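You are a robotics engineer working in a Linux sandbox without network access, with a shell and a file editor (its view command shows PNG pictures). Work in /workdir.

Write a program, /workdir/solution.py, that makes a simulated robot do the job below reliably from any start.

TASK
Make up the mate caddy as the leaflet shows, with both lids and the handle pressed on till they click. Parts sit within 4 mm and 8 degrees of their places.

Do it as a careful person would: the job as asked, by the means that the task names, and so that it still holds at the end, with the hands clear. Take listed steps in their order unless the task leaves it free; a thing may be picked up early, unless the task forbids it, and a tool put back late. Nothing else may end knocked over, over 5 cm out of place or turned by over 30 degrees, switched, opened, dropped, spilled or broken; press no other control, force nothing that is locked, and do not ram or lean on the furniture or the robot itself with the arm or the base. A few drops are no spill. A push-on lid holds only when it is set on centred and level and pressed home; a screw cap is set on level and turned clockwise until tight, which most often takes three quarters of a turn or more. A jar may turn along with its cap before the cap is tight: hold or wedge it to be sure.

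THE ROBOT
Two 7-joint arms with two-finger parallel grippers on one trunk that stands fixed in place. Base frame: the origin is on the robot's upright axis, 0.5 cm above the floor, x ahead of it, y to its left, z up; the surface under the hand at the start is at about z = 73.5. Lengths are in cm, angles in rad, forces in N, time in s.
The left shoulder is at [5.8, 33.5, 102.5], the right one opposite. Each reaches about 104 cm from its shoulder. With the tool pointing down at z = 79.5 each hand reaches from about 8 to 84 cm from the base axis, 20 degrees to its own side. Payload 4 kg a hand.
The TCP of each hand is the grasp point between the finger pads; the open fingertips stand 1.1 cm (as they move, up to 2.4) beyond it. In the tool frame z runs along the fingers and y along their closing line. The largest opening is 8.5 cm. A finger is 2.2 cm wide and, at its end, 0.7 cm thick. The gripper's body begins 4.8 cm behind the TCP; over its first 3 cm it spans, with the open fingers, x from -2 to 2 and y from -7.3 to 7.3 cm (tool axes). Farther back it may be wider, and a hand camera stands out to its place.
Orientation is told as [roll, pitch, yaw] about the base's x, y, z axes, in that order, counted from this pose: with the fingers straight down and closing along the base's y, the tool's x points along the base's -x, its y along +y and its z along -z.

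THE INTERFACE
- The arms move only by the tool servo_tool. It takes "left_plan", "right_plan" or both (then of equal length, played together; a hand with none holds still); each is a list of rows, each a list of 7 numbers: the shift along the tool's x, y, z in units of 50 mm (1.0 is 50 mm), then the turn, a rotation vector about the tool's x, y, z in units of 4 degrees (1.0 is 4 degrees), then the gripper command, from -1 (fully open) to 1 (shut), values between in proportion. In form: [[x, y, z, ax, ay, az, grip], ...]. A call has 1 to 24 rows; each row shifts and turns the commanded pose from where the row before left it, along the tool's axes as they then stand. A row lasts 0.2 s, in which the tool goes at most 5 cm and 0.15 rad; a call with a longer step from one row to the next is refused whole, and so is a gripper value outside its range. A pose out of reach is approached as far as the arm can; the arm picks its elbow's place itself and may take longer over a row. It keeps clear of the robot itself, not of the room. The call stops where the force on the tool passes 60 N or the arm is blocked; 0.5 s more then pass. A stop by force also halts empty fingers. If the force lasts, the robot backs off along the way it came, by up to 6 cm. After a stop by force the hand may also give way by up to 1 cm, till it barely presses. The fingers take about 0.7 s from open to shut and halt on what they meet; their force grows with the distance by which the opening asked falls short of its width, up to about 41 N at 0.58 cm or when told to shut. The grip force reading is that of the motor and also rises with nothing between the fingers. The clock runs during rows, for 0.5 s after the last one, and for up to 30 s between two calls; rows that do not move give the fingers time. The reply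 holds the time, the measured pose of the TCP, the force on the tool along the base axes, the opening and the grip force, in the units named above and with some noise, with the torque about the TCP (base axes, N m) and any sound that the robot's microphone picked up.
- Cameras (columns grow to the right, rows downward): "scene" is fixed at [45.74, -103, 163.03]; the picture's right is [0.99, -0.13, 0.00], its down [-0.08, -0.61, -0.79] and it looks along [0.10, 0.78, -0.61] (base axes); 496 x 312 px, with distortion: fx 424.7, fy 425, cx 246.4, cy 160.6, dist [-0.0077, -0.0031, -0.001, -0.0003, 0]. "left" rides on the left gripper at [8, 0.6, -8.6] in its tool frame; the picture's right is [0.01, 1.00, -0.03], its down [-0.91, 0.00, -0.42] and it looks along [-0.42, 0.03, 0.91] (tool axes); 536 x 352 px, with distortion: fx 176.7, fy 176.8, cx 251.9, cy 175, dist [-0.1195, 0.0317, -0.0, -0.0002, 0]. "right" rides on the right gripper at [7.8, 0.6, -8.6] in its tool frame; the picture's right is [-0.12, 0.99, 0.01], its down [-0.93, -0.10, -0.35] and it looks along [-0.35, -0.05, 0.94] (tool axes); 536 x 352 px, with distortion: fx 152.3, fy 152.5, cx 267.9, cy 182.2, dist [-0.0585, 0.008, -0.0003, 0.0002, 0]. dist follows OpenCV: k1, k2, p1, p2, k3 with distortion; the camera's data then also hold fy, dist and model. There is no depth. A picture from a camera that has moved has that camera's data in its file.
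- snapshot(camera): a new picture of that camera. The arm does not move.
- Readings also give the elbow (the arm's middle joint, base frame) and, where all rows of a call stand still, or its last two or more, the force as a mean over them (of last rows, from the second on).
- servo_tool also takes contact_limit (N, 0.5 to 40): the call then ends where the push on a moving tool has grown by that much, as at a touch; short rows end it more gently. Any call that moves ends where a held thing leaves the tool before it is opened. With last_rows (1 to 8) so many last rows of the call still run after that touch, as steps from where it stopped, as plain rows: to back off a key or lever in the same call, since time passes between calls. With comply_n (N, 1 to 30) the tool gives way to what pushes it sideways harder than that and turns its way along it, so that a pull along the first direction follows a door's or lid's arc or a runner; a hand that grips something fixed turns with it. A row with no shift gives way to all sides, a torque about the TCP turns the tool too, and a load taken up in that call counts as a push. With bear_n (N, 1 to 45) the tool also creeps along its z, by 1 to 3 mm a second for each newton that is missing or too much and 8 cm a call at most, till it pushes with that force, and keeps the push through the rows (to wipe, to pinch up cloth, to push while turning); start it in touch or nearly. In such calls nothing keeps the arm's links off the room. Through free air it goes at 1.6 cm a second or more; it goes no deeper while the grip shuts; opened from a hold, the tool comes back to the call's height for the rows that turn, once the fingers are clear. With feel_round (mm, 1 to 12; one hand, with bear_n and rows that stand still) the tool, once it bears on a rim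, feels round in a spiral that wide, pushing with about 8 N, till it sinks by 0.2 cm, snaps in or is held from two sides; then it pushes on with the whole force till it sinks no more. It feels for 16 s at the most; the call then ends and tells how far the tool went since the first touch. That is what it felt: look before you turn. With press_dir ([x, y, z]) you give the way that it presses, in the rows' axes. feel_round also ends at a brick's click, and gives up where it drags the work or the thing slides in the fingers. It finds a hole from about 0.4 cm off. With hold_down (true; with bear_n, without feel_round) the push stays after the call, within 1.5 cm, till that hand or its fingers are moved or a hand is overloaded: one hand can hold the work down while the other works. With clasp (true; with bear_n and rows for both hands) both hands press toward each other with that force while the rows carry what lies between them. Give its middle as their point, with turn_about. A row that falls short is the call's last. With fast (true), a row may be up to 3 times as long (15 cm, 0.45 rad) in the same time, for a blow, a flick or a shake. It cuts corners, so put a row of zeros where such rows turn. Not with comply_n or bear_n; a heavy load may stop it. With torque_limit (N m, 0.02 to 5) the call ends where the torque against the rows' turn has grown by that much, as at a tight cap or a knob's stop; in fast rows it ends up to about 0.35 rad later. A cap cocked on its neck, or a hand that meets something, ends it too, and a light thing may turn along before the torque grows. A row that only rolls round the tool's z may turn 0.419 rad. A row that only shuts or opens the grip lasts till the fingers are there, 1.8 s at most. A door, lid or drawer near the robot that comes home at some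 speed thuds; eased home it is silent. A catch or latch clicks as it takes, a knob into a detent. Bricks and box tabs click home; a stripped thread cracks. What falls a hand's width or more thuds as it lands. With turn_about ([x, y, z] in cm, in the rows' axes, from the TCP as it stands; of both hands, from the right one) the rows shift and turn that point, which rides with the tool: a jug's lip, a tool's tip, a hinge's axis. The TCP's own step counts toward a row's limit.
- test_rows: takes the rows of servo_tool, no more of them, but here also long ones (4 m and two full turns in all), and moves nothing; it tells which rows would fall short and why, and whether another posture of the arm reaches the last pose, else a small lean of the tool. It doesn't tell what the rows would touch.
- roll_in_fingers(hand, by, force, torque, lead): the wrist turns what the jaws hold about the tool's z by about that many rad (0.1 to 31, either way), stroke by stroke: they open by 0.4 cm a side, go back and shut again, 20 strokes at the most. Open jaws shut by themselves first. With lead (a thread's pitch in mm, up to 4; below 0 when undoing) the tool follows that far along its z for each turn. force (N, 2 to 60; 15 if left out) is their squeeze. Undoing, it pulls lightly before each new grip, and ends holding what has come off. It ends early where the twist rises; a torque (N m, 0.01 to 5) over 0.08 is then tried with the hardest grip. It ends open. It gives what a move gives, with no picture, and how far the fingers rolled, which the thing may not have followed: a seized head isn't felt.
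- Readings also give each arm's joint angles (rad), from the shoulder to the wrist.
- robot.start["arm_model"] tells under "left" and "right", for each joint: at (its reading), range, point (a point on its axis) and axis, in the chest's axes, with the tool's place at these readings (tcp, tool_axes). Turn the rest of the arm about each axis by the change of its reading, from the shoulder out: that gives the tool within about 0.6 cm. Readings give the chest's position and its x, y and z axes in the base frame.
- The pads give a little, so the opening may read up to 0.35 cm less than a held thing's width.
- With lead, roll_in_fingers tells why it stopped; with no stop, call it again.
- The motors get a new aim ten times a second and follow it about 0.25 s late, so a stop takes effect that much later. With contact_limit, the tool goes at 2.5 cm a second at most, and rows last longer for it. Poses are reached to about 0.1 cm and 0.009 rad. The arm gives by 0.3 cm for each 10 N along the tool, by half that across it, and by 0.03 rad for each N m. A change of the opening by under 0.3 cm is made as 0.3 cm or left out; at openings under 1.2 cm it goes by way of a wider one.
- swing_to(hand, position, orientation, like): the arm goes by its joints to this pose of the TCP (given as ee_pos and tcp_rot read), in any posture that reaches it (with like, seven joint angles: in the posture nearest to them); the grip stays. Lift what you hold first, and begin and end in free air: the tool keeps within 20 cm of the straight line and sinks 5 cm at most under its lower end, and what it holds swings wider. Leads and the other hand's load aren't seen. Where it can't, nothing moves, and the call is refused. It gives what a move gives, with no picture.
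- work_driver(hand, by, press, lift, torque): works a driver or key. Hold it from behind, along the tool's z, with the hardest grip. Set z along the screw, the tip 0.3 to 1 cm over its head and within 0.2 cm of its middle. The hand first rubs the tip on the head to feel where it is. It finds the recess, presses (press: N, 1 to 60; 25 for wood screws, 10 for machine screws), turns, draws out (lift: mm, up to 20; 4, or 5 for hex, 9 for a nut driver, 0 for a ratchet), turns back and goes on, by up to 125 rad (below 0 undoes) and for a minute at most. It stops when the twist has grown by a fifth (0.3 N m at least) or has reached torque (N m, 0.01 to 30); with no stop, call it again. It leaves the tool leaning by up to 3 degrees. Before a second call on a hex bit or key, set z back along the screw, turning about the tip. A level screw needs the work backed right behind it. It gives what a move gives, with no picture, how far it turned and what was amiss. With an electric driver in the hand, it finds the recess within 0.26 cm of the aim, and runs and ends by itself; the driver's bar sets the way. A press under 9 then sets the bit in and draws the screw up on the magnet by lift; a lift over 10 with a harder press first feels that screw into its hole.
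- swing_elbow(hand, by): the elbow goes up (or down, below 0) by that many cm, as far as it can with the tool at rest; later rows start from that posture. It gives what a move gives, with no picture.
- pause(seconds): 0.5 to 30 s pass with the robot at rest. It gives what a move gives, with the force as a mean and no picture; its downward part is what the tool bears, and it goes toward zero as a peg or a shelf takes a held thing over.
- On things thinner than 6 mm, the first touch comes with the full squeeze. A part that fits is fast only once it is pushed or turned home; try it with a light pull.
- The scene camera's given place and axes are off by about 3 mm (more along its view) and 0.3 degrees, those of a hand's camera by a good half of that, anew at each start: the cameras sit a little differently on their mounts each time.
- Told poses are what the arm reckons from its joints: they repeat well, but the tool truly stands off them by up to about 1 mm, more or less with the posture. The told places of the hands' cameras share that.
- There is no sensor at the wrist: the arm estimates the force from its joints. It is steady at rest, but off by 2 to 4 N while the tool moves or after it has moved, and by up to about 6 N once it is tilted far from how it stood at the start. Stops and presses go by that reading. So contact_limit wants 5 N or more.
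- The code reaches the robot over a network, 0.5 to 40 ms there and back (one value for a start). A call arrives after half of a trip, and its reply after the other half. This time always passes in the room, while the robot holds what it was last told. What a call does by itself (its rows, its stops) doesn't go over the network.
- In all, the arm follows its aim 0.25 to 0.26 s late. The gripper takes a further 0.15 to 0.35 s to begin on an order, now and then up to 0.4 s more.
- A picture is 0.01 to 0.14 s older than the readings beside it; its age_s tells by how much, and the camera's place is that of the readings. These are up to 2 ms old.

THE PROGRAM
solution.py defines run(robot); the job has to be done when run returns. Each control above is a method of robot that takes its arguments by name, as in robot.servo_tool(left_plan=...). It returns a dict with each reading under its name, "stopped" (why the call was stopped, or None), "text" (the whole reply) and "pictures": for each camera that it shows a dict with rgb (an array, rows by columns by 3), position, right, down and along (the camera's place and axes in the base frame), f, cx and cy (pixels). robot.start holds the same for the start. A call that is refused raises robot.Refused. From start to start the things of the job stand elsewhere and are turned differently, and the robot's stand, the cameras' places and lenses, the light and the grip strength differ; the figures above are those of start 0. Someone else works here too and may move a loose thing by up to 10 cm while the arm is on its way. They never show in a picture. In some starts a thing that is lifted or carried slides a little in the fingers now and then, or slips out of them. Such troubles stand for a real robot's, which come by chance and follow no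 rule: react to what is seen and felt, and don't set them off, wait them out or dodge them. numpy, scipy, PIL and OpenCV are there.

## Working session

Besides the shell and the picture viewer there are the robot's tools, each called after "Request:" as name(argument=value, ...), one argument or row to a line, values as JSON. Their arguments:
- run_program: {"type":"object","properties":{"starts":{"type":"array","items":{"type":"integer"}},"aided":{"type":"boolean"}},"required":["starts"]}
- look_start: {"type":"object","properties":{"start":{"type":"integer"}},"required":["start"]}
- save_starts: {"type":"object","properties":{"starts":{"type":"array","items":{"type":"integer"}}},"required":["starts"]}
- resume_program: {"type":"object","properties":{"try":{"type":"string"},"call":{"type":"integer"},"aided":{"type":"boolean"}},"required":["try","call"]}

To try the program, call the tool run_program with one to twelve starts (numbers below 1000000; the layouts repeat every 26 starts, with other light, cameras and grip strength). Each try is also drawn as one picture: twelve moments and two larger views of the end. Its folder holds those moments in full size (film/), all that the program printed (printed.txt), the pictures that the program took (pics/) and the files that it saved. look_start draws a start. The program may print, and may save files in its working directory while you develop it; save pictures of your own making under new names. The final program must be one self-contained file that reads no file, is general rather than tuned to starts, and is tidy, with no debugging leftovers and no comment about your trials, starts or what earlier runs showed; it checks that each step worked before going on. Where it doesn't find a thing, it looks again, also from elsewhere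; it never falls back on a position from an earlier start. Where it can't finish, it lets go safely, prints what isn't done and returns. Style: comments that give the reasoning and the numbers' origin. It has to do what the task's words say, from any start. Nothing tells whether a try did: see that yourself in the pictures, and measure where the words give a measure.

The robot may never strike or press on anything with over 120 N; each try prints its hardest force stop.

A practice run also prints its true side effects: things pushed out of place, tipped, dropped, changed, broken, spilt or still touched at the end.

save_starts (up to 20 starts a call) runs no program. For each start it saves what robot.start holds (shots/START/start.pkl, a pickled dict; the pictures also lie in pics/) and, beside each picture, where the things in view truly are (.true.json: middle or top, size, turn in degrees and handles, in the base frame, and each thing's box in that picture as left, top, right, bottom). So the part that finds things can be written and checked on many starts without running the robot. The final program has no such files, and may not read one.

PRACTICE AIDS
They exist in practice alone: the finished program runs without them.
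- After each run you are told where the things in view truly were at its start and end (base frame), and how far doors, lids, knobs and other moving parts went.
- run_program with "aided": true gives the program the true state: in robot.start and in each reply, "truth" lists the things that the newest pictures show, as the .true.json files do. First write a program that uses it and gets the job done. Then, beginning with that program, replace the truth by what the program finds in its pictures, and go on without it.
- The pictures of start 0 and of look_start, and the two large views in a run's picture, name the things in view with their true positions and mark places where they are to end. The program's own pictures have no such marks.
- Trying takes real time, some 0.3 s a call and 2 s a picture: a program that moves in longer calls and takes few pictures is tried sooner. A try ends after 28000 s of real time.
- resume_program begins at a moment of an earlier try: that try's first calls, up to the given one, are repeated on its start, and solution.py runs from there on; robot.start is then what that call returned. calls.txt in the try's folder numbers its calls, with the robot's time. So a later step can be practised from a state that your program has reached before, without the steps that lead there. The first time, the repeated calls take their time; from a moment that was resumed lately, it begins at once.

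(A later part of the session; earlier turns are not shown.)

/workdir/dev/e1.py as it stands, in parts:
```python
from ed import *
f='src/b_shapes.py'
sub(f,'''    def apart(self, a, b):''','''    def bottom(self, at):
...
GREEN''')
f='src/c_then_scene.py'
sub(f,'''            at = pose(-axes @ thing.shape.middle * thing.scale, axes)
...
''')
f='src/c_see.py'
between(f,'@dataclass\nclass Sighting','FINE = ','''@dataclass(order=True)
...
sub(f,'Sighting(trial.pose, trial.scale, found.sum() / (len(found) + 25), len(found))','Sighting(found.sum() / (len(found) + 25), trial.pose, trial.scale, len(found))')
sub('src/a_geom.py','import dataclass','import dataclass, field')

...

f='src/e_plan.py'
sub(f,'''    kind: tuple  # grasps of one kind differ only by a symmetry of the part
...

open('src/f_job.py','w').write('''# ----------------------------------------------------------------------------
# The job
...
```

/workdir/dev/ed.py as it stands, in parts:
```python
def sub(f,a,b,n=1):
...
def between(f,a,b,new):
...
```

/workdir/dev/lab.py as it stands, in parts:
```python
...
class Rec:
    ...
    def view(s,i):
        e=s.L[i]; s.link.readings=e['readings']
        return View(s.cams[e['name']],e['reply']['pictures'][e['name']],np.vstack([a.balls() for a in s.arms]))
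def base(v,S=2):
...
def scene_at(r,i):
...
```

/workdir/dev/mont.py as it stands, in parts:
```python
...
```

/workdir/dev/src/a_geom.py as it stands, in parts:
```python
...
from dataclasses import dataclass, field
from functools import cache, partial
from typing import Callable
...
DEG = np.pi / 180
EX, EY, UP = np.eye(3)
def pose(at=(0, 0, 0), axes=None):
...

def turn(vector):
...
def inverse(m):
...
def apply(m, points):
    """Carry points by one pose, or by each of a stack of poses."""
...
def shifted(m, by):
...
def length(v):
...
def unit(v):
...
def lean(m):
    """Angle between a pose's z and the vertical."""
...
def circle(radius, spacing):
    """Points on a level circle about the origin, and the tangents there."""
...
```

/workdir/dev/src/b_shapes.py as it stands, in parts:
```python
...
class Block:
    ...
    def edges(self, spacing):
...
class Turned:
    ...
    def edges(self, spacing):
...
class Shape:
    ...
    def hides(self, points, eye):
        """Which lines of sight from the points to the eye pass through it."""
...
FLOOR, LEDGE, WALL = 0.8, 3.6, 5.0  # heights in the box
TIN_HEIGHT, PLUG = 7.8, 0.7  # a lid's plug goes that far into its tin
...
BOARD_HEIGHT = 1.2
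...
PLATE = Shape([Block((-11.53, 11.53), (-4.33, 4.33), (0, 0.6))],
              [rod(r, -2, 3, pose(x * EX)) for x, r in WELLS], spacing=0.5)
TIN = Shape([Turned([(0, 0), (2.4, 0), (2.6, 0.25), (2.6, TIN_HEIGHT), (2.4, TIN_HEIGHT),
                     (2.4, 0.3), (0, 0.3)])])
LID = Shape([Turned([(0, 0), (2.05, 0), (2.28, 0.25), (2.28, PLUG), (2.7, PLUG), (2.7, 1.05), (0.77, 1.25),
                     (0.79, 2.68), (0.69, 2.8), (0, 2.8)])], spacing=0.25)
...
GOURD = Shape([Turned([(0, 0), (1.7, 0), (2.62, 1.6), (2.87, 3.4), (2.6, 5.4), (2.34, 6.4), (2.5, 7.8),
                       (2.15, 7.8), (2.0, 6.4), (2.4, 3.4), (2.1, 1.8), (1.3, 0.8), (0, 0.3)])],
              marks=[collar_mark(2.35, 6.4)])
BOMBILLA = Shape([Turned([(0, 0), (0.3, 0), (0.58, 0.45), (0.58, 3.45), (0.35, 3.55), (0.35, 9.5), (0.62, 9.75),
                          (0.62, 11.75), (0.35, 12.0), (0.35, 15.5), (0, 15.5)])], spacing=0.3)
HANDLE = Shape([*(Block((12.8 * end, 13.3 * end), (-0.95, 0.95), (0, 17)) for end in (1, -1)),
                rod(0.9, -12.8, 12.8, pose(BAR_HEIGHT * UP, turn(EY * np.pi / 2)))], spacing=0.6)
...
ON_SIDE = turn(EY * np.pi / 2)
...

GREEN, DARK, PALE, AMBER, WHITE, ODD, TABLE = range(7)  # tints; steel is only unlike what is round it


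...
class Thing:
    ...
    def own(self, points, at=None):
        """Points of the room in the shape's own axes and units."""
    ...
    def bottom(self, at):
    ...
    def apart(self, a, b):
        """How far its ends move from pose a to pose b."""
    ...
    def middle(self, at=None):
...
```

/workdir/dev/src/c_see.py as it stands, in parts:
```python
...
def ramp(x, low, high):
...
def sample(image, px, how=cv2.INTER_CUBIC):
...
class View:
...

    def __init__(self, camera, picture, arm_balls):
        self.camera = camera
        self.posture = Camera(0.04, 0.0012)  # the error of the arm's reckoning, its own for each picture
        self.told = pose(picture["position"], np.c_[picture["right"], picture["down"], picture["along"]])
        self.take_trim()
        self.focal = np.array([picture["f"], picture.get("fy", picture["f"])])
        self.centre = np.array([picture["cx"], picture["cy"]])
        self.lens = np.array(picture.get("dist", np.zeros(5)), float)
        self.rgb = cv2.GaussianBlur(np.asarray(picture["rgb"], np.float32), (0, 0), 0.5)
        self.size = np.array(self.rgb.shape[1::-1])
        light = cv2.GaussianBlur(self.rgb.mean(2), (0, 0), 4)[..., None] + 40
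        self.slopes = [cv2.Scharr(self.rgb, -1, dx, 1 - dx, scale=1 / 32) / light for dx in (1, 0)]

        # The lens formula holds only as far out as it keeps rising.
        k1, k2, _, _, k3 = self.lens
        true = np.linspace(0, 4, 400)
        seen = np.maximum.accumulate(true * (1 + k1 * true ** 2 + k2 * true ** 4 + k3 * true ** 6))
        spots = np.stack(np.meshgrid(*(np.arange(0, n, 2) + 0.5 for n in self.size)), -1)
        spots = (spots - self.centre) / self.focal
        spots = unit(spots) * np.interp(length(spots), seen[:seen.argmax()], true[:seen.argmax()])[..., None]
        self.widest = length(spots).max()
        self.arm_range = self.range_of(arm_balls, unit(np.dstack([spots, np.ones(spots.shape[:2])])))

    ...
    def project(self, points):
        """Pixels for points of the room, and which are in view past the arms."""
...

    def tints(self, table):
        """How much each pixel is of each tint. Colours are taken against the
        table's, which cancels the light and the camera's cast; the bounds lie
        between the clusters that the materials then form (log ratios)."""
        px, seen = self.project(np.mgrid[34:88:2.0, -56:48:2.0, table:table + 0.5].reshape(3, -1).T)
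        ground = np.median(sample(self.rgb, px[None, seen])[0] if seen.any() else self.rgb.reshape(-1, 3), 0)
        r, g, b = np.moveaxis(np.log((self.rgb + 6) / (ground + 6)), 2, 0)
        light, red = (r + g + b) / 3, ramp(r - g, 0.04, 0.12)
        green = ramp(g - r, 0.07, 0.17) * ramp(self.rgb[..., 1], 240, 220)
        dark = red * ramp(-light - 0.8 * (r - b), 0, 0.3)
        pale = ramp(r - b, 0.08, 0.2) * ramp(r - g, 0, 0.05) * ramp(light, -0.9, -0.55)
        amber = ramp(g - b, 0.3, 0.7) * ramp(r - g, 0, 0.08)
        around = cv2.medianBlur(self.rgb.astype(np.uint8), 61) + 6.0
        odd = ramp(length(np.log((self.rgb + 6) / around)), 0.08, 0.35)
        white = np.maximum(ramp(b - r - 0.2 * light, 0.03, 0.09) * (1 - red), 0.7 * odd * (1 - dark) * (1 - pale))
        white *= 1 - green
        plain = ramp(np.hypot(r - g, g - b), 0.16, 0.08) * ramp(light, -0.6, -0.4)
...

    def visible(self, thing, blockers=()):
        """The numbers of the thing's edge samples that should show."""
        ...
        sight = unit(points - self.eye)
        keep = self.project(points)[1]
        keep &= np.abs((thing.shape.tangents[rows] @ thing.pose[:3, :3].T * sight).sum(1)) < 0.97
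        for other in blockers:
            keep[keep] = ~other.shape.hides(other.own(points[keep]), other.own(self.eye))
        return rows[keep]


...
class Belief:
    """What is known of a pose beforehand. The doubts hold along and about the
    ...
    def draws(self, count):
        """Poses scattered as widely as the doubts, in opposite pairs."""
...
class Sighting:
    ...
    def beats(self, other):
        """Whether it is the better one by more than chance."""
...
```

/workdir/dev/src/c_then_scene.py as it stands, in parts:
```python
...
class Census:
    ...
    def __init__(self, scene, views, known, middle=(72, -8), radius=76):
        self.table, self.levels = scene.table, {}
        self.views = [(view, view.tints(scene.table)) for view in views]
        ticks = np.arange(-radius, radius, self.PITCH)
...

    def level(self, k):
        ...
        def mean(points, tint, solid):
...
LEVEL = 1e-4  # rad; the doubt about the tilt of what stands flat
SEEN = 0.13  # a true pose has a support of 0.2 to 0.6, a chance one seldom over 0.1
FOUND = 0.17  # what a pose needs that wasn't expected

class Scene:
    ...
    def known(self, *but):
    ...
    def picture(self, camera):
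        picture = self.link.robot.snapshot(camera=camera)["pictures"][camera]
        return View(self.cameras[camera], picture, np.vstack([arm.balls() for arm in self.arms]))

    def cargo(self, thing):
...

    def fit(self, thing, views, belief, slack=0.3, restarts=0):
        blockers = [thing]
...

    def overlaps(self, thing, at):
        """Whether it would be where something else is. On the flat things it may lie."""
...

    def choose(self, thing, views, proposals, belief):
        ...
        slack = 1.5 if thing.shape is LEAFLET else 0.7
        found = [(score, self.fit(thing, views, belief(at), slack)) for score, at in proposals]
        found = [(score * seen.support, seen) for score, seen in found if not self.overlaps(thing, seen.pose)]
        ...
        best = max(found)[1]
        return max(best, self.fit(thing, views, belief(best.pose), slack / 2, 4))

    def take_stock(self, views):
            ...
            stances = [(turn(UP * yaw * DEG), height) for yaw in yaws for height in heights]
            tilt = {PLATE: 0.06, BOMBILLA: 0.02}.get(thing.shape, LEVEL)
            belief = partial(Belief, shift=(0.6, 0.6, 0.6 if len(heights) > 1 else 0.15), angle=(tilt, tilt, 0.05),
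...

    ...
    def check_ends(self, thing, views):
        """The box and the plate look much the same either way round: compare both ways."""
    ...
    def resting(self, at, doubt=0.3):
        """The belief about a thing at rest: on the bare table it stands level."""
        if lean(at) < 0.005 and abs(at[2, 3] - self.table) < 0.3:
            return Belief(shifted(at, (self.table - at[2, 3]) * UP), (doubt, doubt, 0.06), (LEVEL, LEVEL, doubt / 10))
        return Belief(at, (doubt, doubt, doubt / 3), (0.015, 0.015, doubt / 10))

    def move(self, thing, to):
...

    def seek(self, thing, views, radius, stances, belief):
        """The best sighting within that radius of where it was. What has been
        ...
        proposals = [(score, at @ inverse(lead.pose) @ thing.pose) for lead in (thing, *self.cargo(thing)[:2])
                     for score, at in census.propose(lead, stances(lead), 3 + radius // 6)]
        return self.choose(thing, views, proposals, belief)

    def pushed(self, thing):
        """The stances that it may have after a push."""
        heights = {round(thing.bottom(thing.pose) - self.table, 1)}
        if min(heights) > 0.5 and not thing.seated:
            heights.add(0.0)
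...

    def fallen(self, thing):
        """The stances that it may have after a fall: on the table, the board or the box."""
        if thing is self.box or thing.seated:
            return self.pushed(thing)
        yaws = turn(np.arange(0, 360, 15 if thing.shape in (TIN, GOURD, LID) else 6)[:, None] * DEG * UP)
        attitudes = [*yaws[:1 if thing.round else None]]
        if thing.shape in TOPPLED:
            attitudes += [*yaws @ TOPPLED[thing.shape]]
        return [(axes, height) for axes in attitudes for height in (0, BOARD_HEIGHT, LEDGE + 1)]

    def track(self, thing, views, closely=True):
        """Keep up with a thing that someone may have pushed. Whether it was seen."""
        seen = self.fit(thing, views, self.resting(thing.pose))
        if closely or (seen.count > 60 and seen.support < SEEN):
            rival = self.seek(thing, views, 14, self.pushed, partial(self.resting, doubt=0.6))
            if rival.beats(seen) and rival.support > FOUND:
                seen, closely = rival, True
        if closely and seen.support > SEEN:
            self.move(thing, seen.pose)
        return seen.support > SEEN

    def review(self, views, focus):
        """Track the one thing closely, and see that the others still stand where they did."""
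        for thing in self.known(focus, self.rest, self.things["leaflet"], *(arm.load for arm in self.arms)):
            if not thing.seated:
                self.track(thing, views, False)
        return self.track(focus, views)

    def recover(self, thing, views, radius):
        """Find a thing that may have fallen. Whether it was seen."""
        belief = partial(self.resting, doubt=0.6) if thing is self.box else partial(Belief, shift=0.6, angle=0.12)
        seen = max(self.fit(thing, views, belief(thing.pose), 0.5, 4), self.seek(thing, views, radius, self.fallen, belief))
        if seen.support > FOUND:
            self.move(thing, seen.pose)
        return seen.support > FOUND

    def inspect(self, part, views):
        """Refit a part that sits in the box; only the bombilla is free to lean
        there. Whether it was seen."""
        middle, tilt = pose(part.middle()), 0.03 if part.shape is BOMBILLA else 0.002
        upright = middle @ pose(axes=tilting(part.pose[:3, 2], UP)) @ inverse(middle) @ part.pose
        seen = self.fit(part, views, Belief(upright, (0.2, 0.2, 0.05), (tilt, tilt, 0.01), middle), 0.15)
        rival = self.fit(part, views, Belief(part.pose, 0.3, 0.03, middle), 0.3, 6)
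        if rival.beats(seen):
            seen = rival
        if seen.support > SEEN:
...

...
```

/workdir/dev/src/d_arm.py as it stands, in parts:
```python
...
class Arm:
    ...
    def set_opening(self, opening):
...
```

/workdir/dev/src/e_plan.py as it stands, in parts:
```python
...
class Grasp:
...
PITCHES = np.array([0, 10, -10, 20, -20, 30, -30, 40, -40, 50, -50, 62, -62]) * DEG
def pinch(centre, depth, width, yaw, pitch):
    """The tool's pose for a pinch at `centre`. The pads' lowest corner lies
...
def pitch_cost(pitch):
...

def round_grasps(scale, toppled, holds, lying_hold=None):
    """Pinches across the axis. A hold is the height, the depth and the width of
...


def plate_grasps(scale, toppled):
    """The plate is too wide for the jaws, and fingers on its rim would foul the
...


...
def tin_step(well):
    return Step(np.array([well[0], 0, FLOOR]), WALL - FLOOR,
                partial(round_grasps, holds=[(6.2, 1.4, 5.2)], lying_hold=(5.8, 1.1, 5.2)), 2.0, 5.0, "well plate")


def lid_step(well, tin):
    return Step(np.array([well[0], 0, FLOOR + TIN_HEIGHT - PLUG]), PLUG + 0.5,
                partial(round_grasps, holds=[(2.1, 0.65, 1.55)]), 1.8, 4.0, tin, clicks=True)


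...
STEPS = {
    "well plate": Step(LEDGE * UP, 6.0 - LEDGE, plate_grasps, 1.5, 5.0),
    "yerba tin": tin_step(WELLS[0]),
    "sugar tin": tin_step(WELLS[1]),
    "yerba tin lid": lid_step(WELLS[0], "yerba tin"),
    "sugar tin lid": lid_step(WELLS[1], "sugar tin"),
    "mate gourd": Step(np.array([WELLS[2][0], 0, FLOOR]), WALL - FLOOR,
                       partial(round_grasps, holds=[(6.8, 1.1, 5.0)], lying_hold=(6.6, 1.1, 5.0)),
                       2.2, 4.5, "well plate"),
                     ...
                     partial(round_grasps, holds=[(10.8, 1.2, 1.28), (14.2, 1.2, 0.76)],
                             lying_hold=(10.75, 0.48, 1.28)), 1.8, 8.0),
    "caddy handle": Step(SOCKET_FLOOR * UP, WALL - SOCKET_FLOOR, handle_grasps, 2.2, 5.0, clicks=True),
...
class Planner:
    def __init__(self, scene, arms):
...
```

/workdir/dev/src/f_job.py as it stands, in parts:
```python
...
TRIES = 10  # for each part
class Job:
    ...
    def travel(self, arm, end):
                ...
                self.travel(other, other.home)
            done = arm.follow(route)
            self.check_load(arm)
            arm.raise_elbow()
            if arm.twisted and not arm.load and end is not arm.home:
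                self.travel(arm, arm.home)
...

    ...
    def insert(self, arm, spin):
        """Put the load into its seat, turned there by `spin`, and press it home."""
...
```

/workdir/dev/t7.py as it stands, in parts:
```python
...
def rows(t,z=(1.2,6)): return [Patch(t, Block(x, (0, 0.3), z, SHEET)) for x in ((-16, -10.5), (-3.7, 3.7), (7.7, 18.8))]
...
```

View /tmp/a.png

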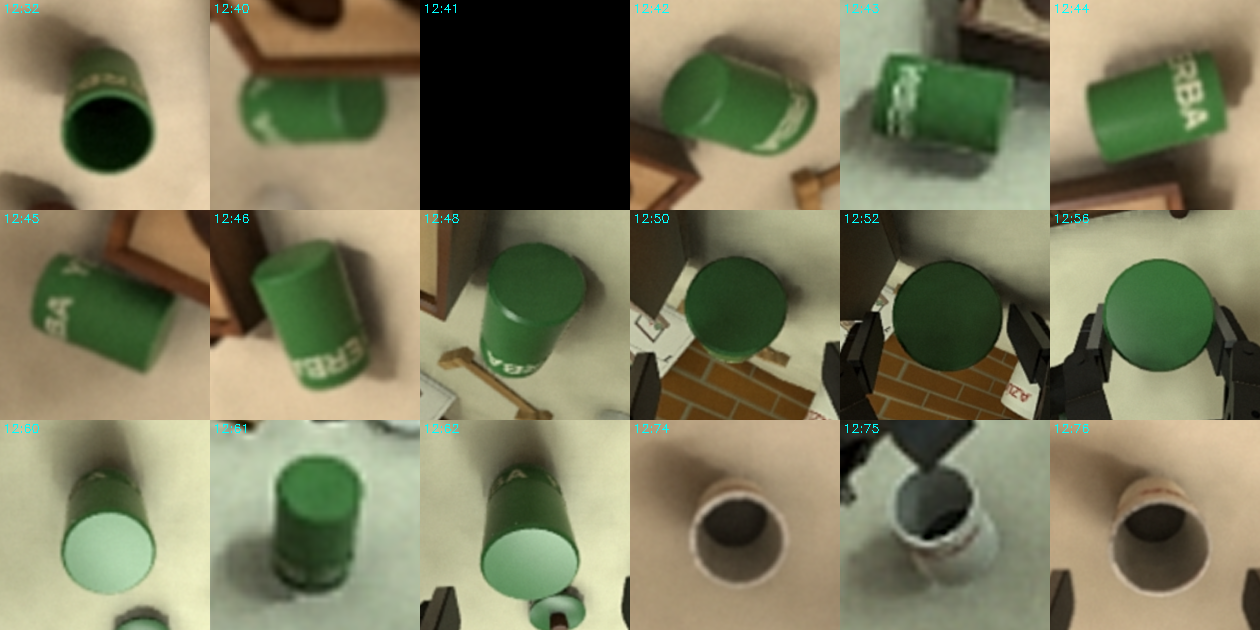

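```bash
cd /workdir/dev; cat > t11.py <<'E'
from lab import *
def tinted(S,t,at,views,TT):
    out=[]
    for patch in t.patches:
        vals=[]
        for v,ti in zip(views,TT):
            p=apply(at,patch.solid*t.scale); px,ok=v.project(p)
            for o in S.known(t,S.rest): ok[ok]=~o.shape.hides(o.own(p[ok]),o.own(v.eye))
            if ok.any(): vals+=list(sample(ti[patch.tint],px[None,ok],cv2.INTER_LINEAR)[0])
        out.append(np.mean(vals) if len(vals)>5 else np.nan)
    return out
def lettering(S,t,at,views):
    ring=circle(1,.15)[0]; tot=np.zeros(2)
    for v in views:
        res=[];oks=[]
        for zs in (np.arange(4.9,6.95,.25),7.8-np.arange(4.9,6.95,.25)):
            p=apply(at,(2.6*ring[:,None]+zs[:,None]*UP)*t.scale); px,ok=v.project(p)
            ok&=(unit(v.eye-p)*(ring@at[:3,:3].T)[:,None]).sum(-1)>.4
            for o in S.known(t,S.rest): ok[ok]=~o.shape.hides(o.own(p[ok]),o.own(v.eye))
            c=np.log(sample(v.rgb,px,cv2.INTER_LINEAR)+20); res.append(length(np.diff(c,axis=1)).sum(1)-length(c[:,-1]-c[:,0])); oks.append(ok.all(1))
        ok=oks[0]&oks[1]; tot+=[r[ok].sum() for r in res]
    return tot
R={}
for d in sorted(glob.glob('/workdir/runs/019_*')+glob.glob('/workdir/runs/020_*'))[int(sys.argv[1])::2]:
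    r=Rec(d)
    S=scene_at(r,18); V=[r.view(i) for i in range(1,18)]
    print(d[-7:],[(n,np.array([lettering(S,S.things[n],S.things[n].pose,V[a:a+4]) for a in (0,9,13)]).round(1).tolist()) for n in('yerba tin','sugar tin')])
    for i in range(19,min(len(r.L)-2,150)):
        e=r.L[i]
        if e['name']!='scene' or r.L[i-2]['name']!='scene': continue
        S=scene_at(r,i); V=[r.view(i-1),r.view(i)]; TT=[v.tints(S.table) for v in V]
        for n in {e['part'],'mate caddy box' if i%3==0 else e['part']}:
            t=S.things[n]; err=length(t.middle()-e['T'][n]['centre'])
            if n in e['fresh'] and (err<.3 or err>1): R.setdefault((n,err<.3),[]).append(tinted(S,t,t.pose,V,TT))
pickle.dump(R,open(f'/tmp/R{sys.argv[1]}.pkl','wb'))
E
export OMP_NUM_THREADS=1 OPENBLAS_NUM_THREADS=1; python t11.py 0 > /tmp/o0 & python t11.py 1 >/tmp/o1; wait; cat /tmp/o0 /tmp/o1; python - <<'E'
import pickle,numpy as np
np.set_printoptions(precision=2,suppress=True,linewidth=200)
A,B=[pickle.load(open(f'/tmp/R{k}.pkl','rb')) for k in (0,1)]
for k in sorted({*A,*B}):
    v=np.array(A.get(k,[])+B.get(k,[])); print(k,len(v),*np.nanpercentile(v,[0,5,25,50,90,100],axis=0).T)
E
```

```text
start16 [('yerba tin', [[19.6, 4.8], [10.2, 1.0], [6.2, 2.5]]), ('sugar tin', [[2.6, 0.9], [19.7, 0.6], [16.4, 1.0]])]
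start28 [('yerba tin', [[19.5, 1.8], [34.6, 3.3], [0.0, 0.0]]), ('sugar tin', [[23.4, 0.2], [10.9, 0.1], [23.2, 0.3]])]
_start0 [('yerba tin', [[15.6, 0.7], [30.4, 1.0], [21.9, 0.7]]), ('sugar tin', [[11.9, 0.9], [3.0, 0.0], [12.4, 0.8]])]
start10 [('yerba tin', [[16.1, 1.7], [53.3, 1.4], [61.6, 0.8]]), ('sugar tin', [[12.2, 0.0], [10.0, 0.0], [8.7, 0.1]])]
start12 [('yerba tin', [[18.1, 3.7], [40.2, 0.5], [59.9, 2.3]]), ('sugar tin', [[13.3, 0.1], [2.3, 0.0], [1.6, 0.0]])]
_start3 [('yerba tin', [[40.5, 2.2], [26.7, 3.6], [12.3, 0.3]]), ('sugar tin', [[26.9, 0.2], [18.4, 0.1], [0.0, 0.0]])]
_start5 [('yerba tin', [[18.2, 3.8], [61.1, 4.9], [24.4, 0.4]]), ('sugar tin', [[24.8, 1.1], [35.1, 1.1], [18.4, 0.3]])]
_start7 [('yerba tin', [[40.5, 2.3], [7.4, 0.5], [4.8, 0.2]]), ('sugar tin', [[30.9, 0.3], [22.8, 0.1], [50.9, 0.4]])]
start17 [('yerba tin', [[4.2, 0.2], [33.2, 0.7], [17.3, 0.3]]), ('sugar tin', [[3.3, 0.0], [37.4, 0.1], [40.7, 0.2]])]
_start8 [('yerba tin', [[0.0, 0.0], [31.5, 2.0], [35.7, 3.2]]), ('sugar tin', [[19.7, 1.1], [37.0, 0.3], [14.0, 0.4]])]
_start1 [('yerba tin', [[9.7, 0.9], [36.5, 2.9], [34.3, 1.2]]), ('sugar tin', [[5.4, 0.1], [26.8, 0.2], [9.2, 0.0]])]
start11 [('yerba tin', [[4.5, 1.7], [35.6, 1.2], [0.0, 0.0]]), ('sugar tin', [[2.3, 0.0], [23.5, 0.4], [0.0, 0.0]])]
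_start2 [('yerba tin', [[2.1, 0.7], [27.5, 1.7], [0.0, 0.0]]), ('sugar tin', [[18.0, 0.1], [7.8, 0.3], [13.1, 0.3]])]
_start4 [('yerba tin', [[4.5, 0.7], [16.6, 1.2], [0.0, 0.0]]), ('sugar tin', [[6.1, 0.0], [20.7, 0.1], [18.6, 0.1]])]
_start6 [('yerba tin', [[28.7, 1.5], [52.0, 3.4], [27.3, 0.3]]), ('sugar tin', [[13.7, 0.0], [13.6, 0.3], [0.0, 0.0]])]
_start9 [('yerba tin', [[7.6, 1.4], [58.1, 1.0], [36.0, 0.9]]), ('sugar tin', [[14.1, 0.0], [37.7, 0.4], [11.2, 0.0]])]
('bombilla', np.False_) 16 [0.   0.   0.   0.01 0.53 0.84] [0.33 0.41 0.77 0.84 0.89 0.98]
('bombilla', np.True_) 96 [0.05 0.25 0.41 0.58 0.76 0.86] [0.5  0.68 0.78 0.86 0.97 1.  ]
('caddy handle', np.True_) 82 [0.66 0.79 0.9  0.92 0.98 1.  ] [0.27 0.5  0.73 0.81 0.96 1.  ] [0.31 0.52 0.7  0.82 0.98 1.  ]
('mate caddy box', np.True_) 307 [0.16 0.73 0.81 0.86 0.96 1.  ] [0.67 0.8  0.88 0.93 0.98 1.  ]
('mate gourd', np.True_) 105 [0.53 0.61 0.68 0.77 0.88 0.96]
('sugar tin', np.False_) 1 [0.05 0.05 0.05 0.05 0.05 0.05]
('sugar tin', np.True_) 113 [0.39 0.43 0.55 0.62 0.85 0.96]
('sugar tin lid', np.True_) 102 [0.43 0.52 0.65 0.75 0.86 0.89] [0.31 0.52 0.77 0.91 1.   1.  ]
('well plate', np.False_) 1 [0.39 0.39 0.39 0.39 0.39 0.39]
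('well plate', np.True_) 103 [0.22 0.38 0.58 0.66 0.79 0.83]
('yerba tin', np.False_) 2 [0. 0. 0. 0. 0. 0.]
('yerba tin', np.True_) 123 [0.61 0.75 0.82 0.89 0.96 0.99]
('yerba tin lid', np.False_) 2 [0. 0. 0. 0. 0. 0.] [0. 0. 0. 0. 0. 0.]
('yerba tin lid', np.True_) 129 [0.66 0.71 0.77 0.82 0.88 0.91] [0.35 0.54 0.68 0.79 0.98 1.  ]
```

```bash
cd /workdir/dev; cat > /tmp/e.py <<'E'
import sys; sys.path.insert(0,'/workdir/dev')
from ed import *
sub('src/a_geom.py','from functools import cache, partial','from functools import cache, cached_property, partial')
f='src/c_see.py'
sub(f,'''    def __init__(self, camera, picture, arm_balls):
        self.camera = camera
''','''    def __init__(self, camera, picture, arm_balls, table):
        self.camera, self.table = camera, table
''')
sub(f,'    def tints(self, table):','    @cached_property\n    def tints(self):')
sub(f,'table:table + 0.5]','self.table:self.table + 0.5]')
sub(f,'''    def visible(self, thing, blockers=()):''','''    def sees(self, points, blockers):
        """Which points are in view past the arms and these things."""
        seen = self.project(points)[1]
        for thing in blockers:
            seen[seen] = ~thing.shape.hides(thing.own(points[seen]), thing.own(self.eye))
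        return seen

    def visible(self, thing, blockers):''')
sub(f,'''        keep = self.project(points)[1]
        keep &= np.abs((thing.shape.tangents[rows] @ thing.pose[:3, :3].T * sight).sum(1)) < 0.97
        for other in blockers:
            keep[keep] = ~other.shape.hides(other.own(points[keep]), other.own(self.eye))
        return rows[keep]
''','''        end_on = np.abs((thing.shape.tangents[rows] @ thing.pose[:3, :3].T * sight).sum(1)) > 0.97
        return rows[self.sees(points, blockers) & ~end_on]
''')
f='src/c_then_scene.py'
sub(f,'view.tints(scene.table))','view.tints.copy())')
sub(f,'for arm in self.arms]))','for arm in self.arms]), self.table)')
sub(f,'SEEN = 0.13  # a true pose has a support of 0.2 to 0.6, a chance one seldom over 0.1','SEEN = 0.1  # a true pose has a support of 0.15 to 0.6, a chance one seldom this much')
sub(f,'FOUND = 0.17','FOUND = 0.15')
between(f,'    def fit(self','    def overlaps(','''    def others(self, thing, at):
        """The other things as they would stand with this one in that pose."""
        others = []
        for other in self.known(thing, self.rest):
            others.append(copy.copy(other))
            if other in self.cargo(thing):
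                others[-1].pose = at @ inverse(thing.pose) @ other.pose
        return others

    def fit(self, thing, views, belief, slack=0.3, restarts=0):
        blockers = [thing, *self.others(thing, belief.pose)]
        return max(fit(thing, views, belief, start, slack, blockers) for start in [None, *belief.draws(restarts)])

    def sight(self, thing, views, *how):
        """A fit that counts only as far as the thing's tints are there too:
        wood grain and shadows offer many edges."""
        seen = self.fit(thing, views, *how)
        blockers = self.others(thing, seen.pose)
        for patch in thing.patches:
            points = apply(seen.pose, patch.solid * seen.scale)
            tints = np.concatenate([sample(view.tints[patch.tint], view.project(points)[0][None])[0]
                                    [view.sees(points, blockers)] for view in views])
            seen.support *= ramp((tints.sum() + 0.6) / (len(tints) + 2), 0.02, 0.3)
        return seen

    def lettering(self, tin, at, views):
        """How much the colour comes and goes along the upper part of a tin's wall,
        less that in the lower part. The name is printed near the mouth."""
        outward, band = circle(1, 0.15)[0][:, None, None], np.arange(4.9, 7, 0.25)
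        points = apply(at[None], (2.6 * outward + np.array([band, TIN_HEIGHT - band])[..., None] * UP) * tin.scale)
        total = 0.0
        for view in views:
            facing = (unit(view.eye - points) * (outward @ at[:3, :3].T)).sum(-1) > 0.4
            shown = (view.sees(points, self.others(tin, at)) & facing).all((1, 2))
            colours = np.log(sample(view.rgb, view.project(points)[0].reshape(1, -1, 2)) + 30).reshape(points.shape)
            ripple = length(np.diff(colours, axis=2)).sum(2) - length(colours[:, :, -1] - colours[:, :, 0])
            total += ripple[shown].sum(0) @ (1, -1)
        return total

''')
sub(f,'found = [(score, self.fit(thing','found = [(score, self.sight(thing')
sub(f,'return max(best, self.fit(thing','return max(best, self.sight(thing')
sub(f,'if min(heights) > 0.5 and not thing.seated:','if min(heights) > 0.5 and thing.shape is not BOMBILLA:  # it may have left what it stood on')
between(f,'    def fallen(','    def review(','''    def fallen(self, thing):
        """The stances that it may have after a fall: on the table, the board or
        the box, or leaning on them."""
        if thing is self.box or thing.seated:
            return self.pushed(thing)
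        stances = []
        for axes in TUMBLES[thing.shape]:
            pace = 360 if thing.round and abs(axes[2, 2]) > 0.99 else 20 if thing.shape in (TIN, GOURD, LID) else 6
            stances += [(turn(UP * yaw * DEG) @ axes, height) for yaw in range(0, 360, pace)
                        for height in (0, BOARD_HEIGHT, 2.8, LEDGE + 0.9, FLOOR + TIN_HEIGHT - 0.3)]
        return stances

    def track(self, thing, views, closely=True):
        """Keep up with a thing that someone may have pushed. Whether it was seen.
        All but the thin bombilla still fit in part after a small push, so that a
        close watch always looks for a better fit round about."""
        seen = self.sight(thing, views, self.resting(thing.pose))
        if (closely and thing.shape is not BOMBILLA) or (seen.count > 60 and seen.support < SEEN):
            rival = self.seek(thing, views, 14, self.pushed, partial(self.resting, doubt=0.6))
            if rival.beats(seen) and rival.support > FOUND:
                seen = rival
        if seen.support > SEEN and (closely or thing.apart(seen.pose, thing.pose) > 2):
            self.move(thing, seen.pose)
        return seen.support > SEEN

''')
between(f,'    def recover(','    def inspect(','''    def recover(self, thing, views, radius):
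        """Find a thing that may have fallen. Whether it was seen."""
        belief = partial(self.resting, doubt=0.6) if thing is self.box else partial(Belief, shift=0.6, angle=0.12)
        seen = self.sight(thing, views, self.resting(thing.pose))
        for rival in (self.sight(thing, views, belief(thing.pose), 0.5, 6),
                      self.seek(thing, views, radius, self.fallen, belief, 16)):
            if rival.beats(seen):
                seen = rival
        if thing.shape is TIN and self.lettering(thing, seen.pose, views) < -1:
            seen.pose = seen.pose @ pose(TIN_HEIGHT * thing.scale * UP, turn(EX * np.pi))
        if seen.support > FOUND:
            self.move(thing, seen.pose)
            if thing is self.plate:
                self.check_ends(thing, views)
        return seen.support > FOUND

''')
sub(f,'def seek(self, thing, views, radius, stances, belief):','def seek(self, thing, views, radius, stances, belief, count=5):')
sub(f,'stances(lead), 3 + radius // 6)','stances(lead), count)')
sub(f,'tilt = {PLATE: 0.06, BOMBILLA: 0.02}.get(thing.shape, LEVEL)','tilt = 0.06 if thing is self.plate else LEVEL')
sub(f,'''            return Belief(shifted(at, (self.table - at[2, 3]) * UP), (doubt, doubt, 0.06), (LEVEL, LEVEL, doubt / 10))
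        return Belief(at, (doubt, doubt, doubt / 3), (0.015, 0.015, doubt / 10))
''','''            return Belief(shifted(at, (self.table - at[2, 3]) * UP), (doubt, doubt, 0.06), (tilt, tilt, doubt / 10))
        return Belief(at, (doubt, doubt, doubt / 3), (tilt, tilt, doubt / 10))
''')
sub(f,'''        """The belief about a thing at rest: on the bare table it stands level."""
        if lean(at) < 0.005 and abs''','''        """The belief about a thing at rest: what stands level stays so."""
        tilt = LEVEL if lean(at) < 0.002 else 0.015
        if tilt == LEVEL and abs''')
sub('src/b_shapes.py','''
GREEN, DARK''','''# And how they may be tilted after a fall, leaning on something.
TUMBLES = {shape: turn(DEG * np.array([EX * a for a in rolls] + [EY * a for a in pitches]))
           for shape, rolls, pitches in ((PLATE, (0, 18, -18, 36, -36, 60, -60), (7, -7, 15, -15)),
                                         (HANDLE, range(0, 106, 15), (8, -8)), (TIN, (), (0, 25, 60, 90, 120)),
                                         (GOURD, (), (0, 25, 60, 90, 120, 180)), (BOMBILLA, (), range(0, 145, 12)),
                                         (LID, (), (0, 20, 50, 80, 110, 139, 180)))}

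GREEN, DARK''')
f='src/f_job.py'
sub(f,'''            done = arm.follow(route)
''','''            done = arm.follow(route)
            if not done:
                arm.follow([arm.aim] * 3)  # if the fingers are empty, they have shut by then
''')
f='src/e_plan.py'
between(f,'def round_grasps','def plate_grasps','''def round_grasps(scale, toppled, holds, lying_holds):
    """Pinches across the axis. A hold is the height, the depth and the width of
    one. A toppled part is taken aslant, from its nearer end, so that the hand
    also clears the table once it has turned the part through a right angle."""
    spins = [pose(axes=turn(UP * k * 15 * DEG)) for k in range(24)]
    grasps = []
    for rank, (height, depth, width) in enumerate(np.array(holds) * scale):
        grasps += [Grasp(spin @ pinch(height * UP, depth, width, 0, pitch), width, 2 * rank + pitch_cost(pitch),
                         (rank, pitch)) for pitch in PITCHES for spin in spins]
    for end, (height, depth, width) in zip((1, -1) if toppled else (), np.array(lying_holds) * scale):
        grasps += [Grasp(spin @ pose(axes=ON_SIDE.T) @ pinch(height * EX, depth, width, yaw, end * pitch * np.cos(yaw)),
                         width, 1, (end, pitch, yaw), end > 0)
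                   for pitch in np.array([0, 20, 30, 40, 50]) * DEG for yaw in (0, np.pi) for spin in spins]
    return grasps


''')
sub(f,'''                partial(round_grasps, holds=[(6.2, 1.4, 5.2)], lying_hold=(5.8, 1.1, 5.2)), 2.0, 5.0, "well plate")''','''                partial(round_grasps, holds=[(6.2, 1.4, 5.2)], lying_holds=[(5.8, 1.1, 5.2), (2.0, 1.1, 5.2)]),
                2.0, 5.0, "well plate")''')
sub(f,'holds=[(2.1, 0.65, 1.55)])','holds=[(2.1, 0.65, 1.55)], lying_holds=[])')
sub(f,'lying_hold=(6.6, 1.1, 5.0))','lying_holds=[(6.6, 1.1, 5.0), (3.4, 1.1, 5.7)])')
sub(f,'lying_hold=(10.75, 0.48, 1.28))','lying_holds=[(10.75, 0.48, 1.28)])')
sub('lab.py',"for a in s.arms]))","for a in s.arms]),e.get('table',73.8))")
E
python /tmp/e.py; cat > drop.py <<'E'

def meddle(job,spy):
    rng=np.random.default_rng(int(sum(spy.start['left_ee_pos'])*1000+spy.start['pictures']['left']['f']*10)+SEED)
    todo={str(n):rng.uniform(*WHERE) for n in rng.choice(NAMES,COUNT,replace=False)}
    print('MEDDLE',{k:round(v,2) for k,v in todo.items()})
    for arm in job.arms:
        def follow(poses,arm=arm,f=arm.follow,**o):
            if arm.load and arm.load.name in todo and spy.phase=='insert' and len(poses)>3 and not o:
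                k=int(todo.pop(arm.load.name)*len(poses)); f(poses[:max(1,k-2)])
                print('MEDDLE drop',arm.load.name,'height',round(arm.load.bottom(arm.load.pose)-job.scene.table,1),'box',job.scene.box.own(arm.load.middle()))
                arm.asked=arm.opening+(1.0 if arm.load.shape is not PLATE else 1.5); f((poses[max(1,k-2):]+poses[-1:]*3)[:3]); f([arm.aim]*2); arm.set_opening(0)
                return False
            return f(poses,**o)
        arm.follow=follow
E
cat > cfg.py <<'E'
SEED=0; WHERE=(.35,1.0); NAMES=list(STEPS); COUNT=3; TRIES=5
E
sh build_dev.sh drop.py cfg.py
cat > t12.py <<'E'
from lab import *
# recover replay: run name lastidx nviews
r=Rec(sys.argv[1]); i=int(sys.argv[3]); S=scene_at(r,i); V=[r.view(k) for k in range(i-int(sys.argv[4])+1,i+1)]; t=S.things[sys.argv[2]]; T=r.L[i]['T'][t.name]
t0=time.time(); print(S.recover(t,V,30),t.middle()-T['centre'],t.pose[:3,2],T['tilt'],time.time()-t0)
E
export OMP_NUM_THREADS=1 OPENBLAS_NUM_THREADS=1; python t12.py 020_start12 "yerba tin" 43 4;  python t12.py 020_start12 "yerba tin" 47 4; python t12.py 020_start12 "yerba tin" 63 4; python t12.py 019_start8 "well plate" 29 4;  python t12.py 020_start6 "bombilla" 115 4
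```

```text
True [ 0.27 -0.04 -0.11] [0.96 0.27 0.05] 90 1.5771687030792236
True [ 0.16 -0.09 -0.03] [0.96 0.27 0.03] 90 1.6739585399627686
True [ 0.02 -0.1  -0.  ] [ 0.  0. -1.] 180 1.7139108180999756
True [-0.12 -0.04 -0.02] [ 0. -0.  1.] 0 3.1288506984710693
True [0.16 0.06 0.12] [-0.02 -0.02  1.  ] 0 4.31189227104187
```

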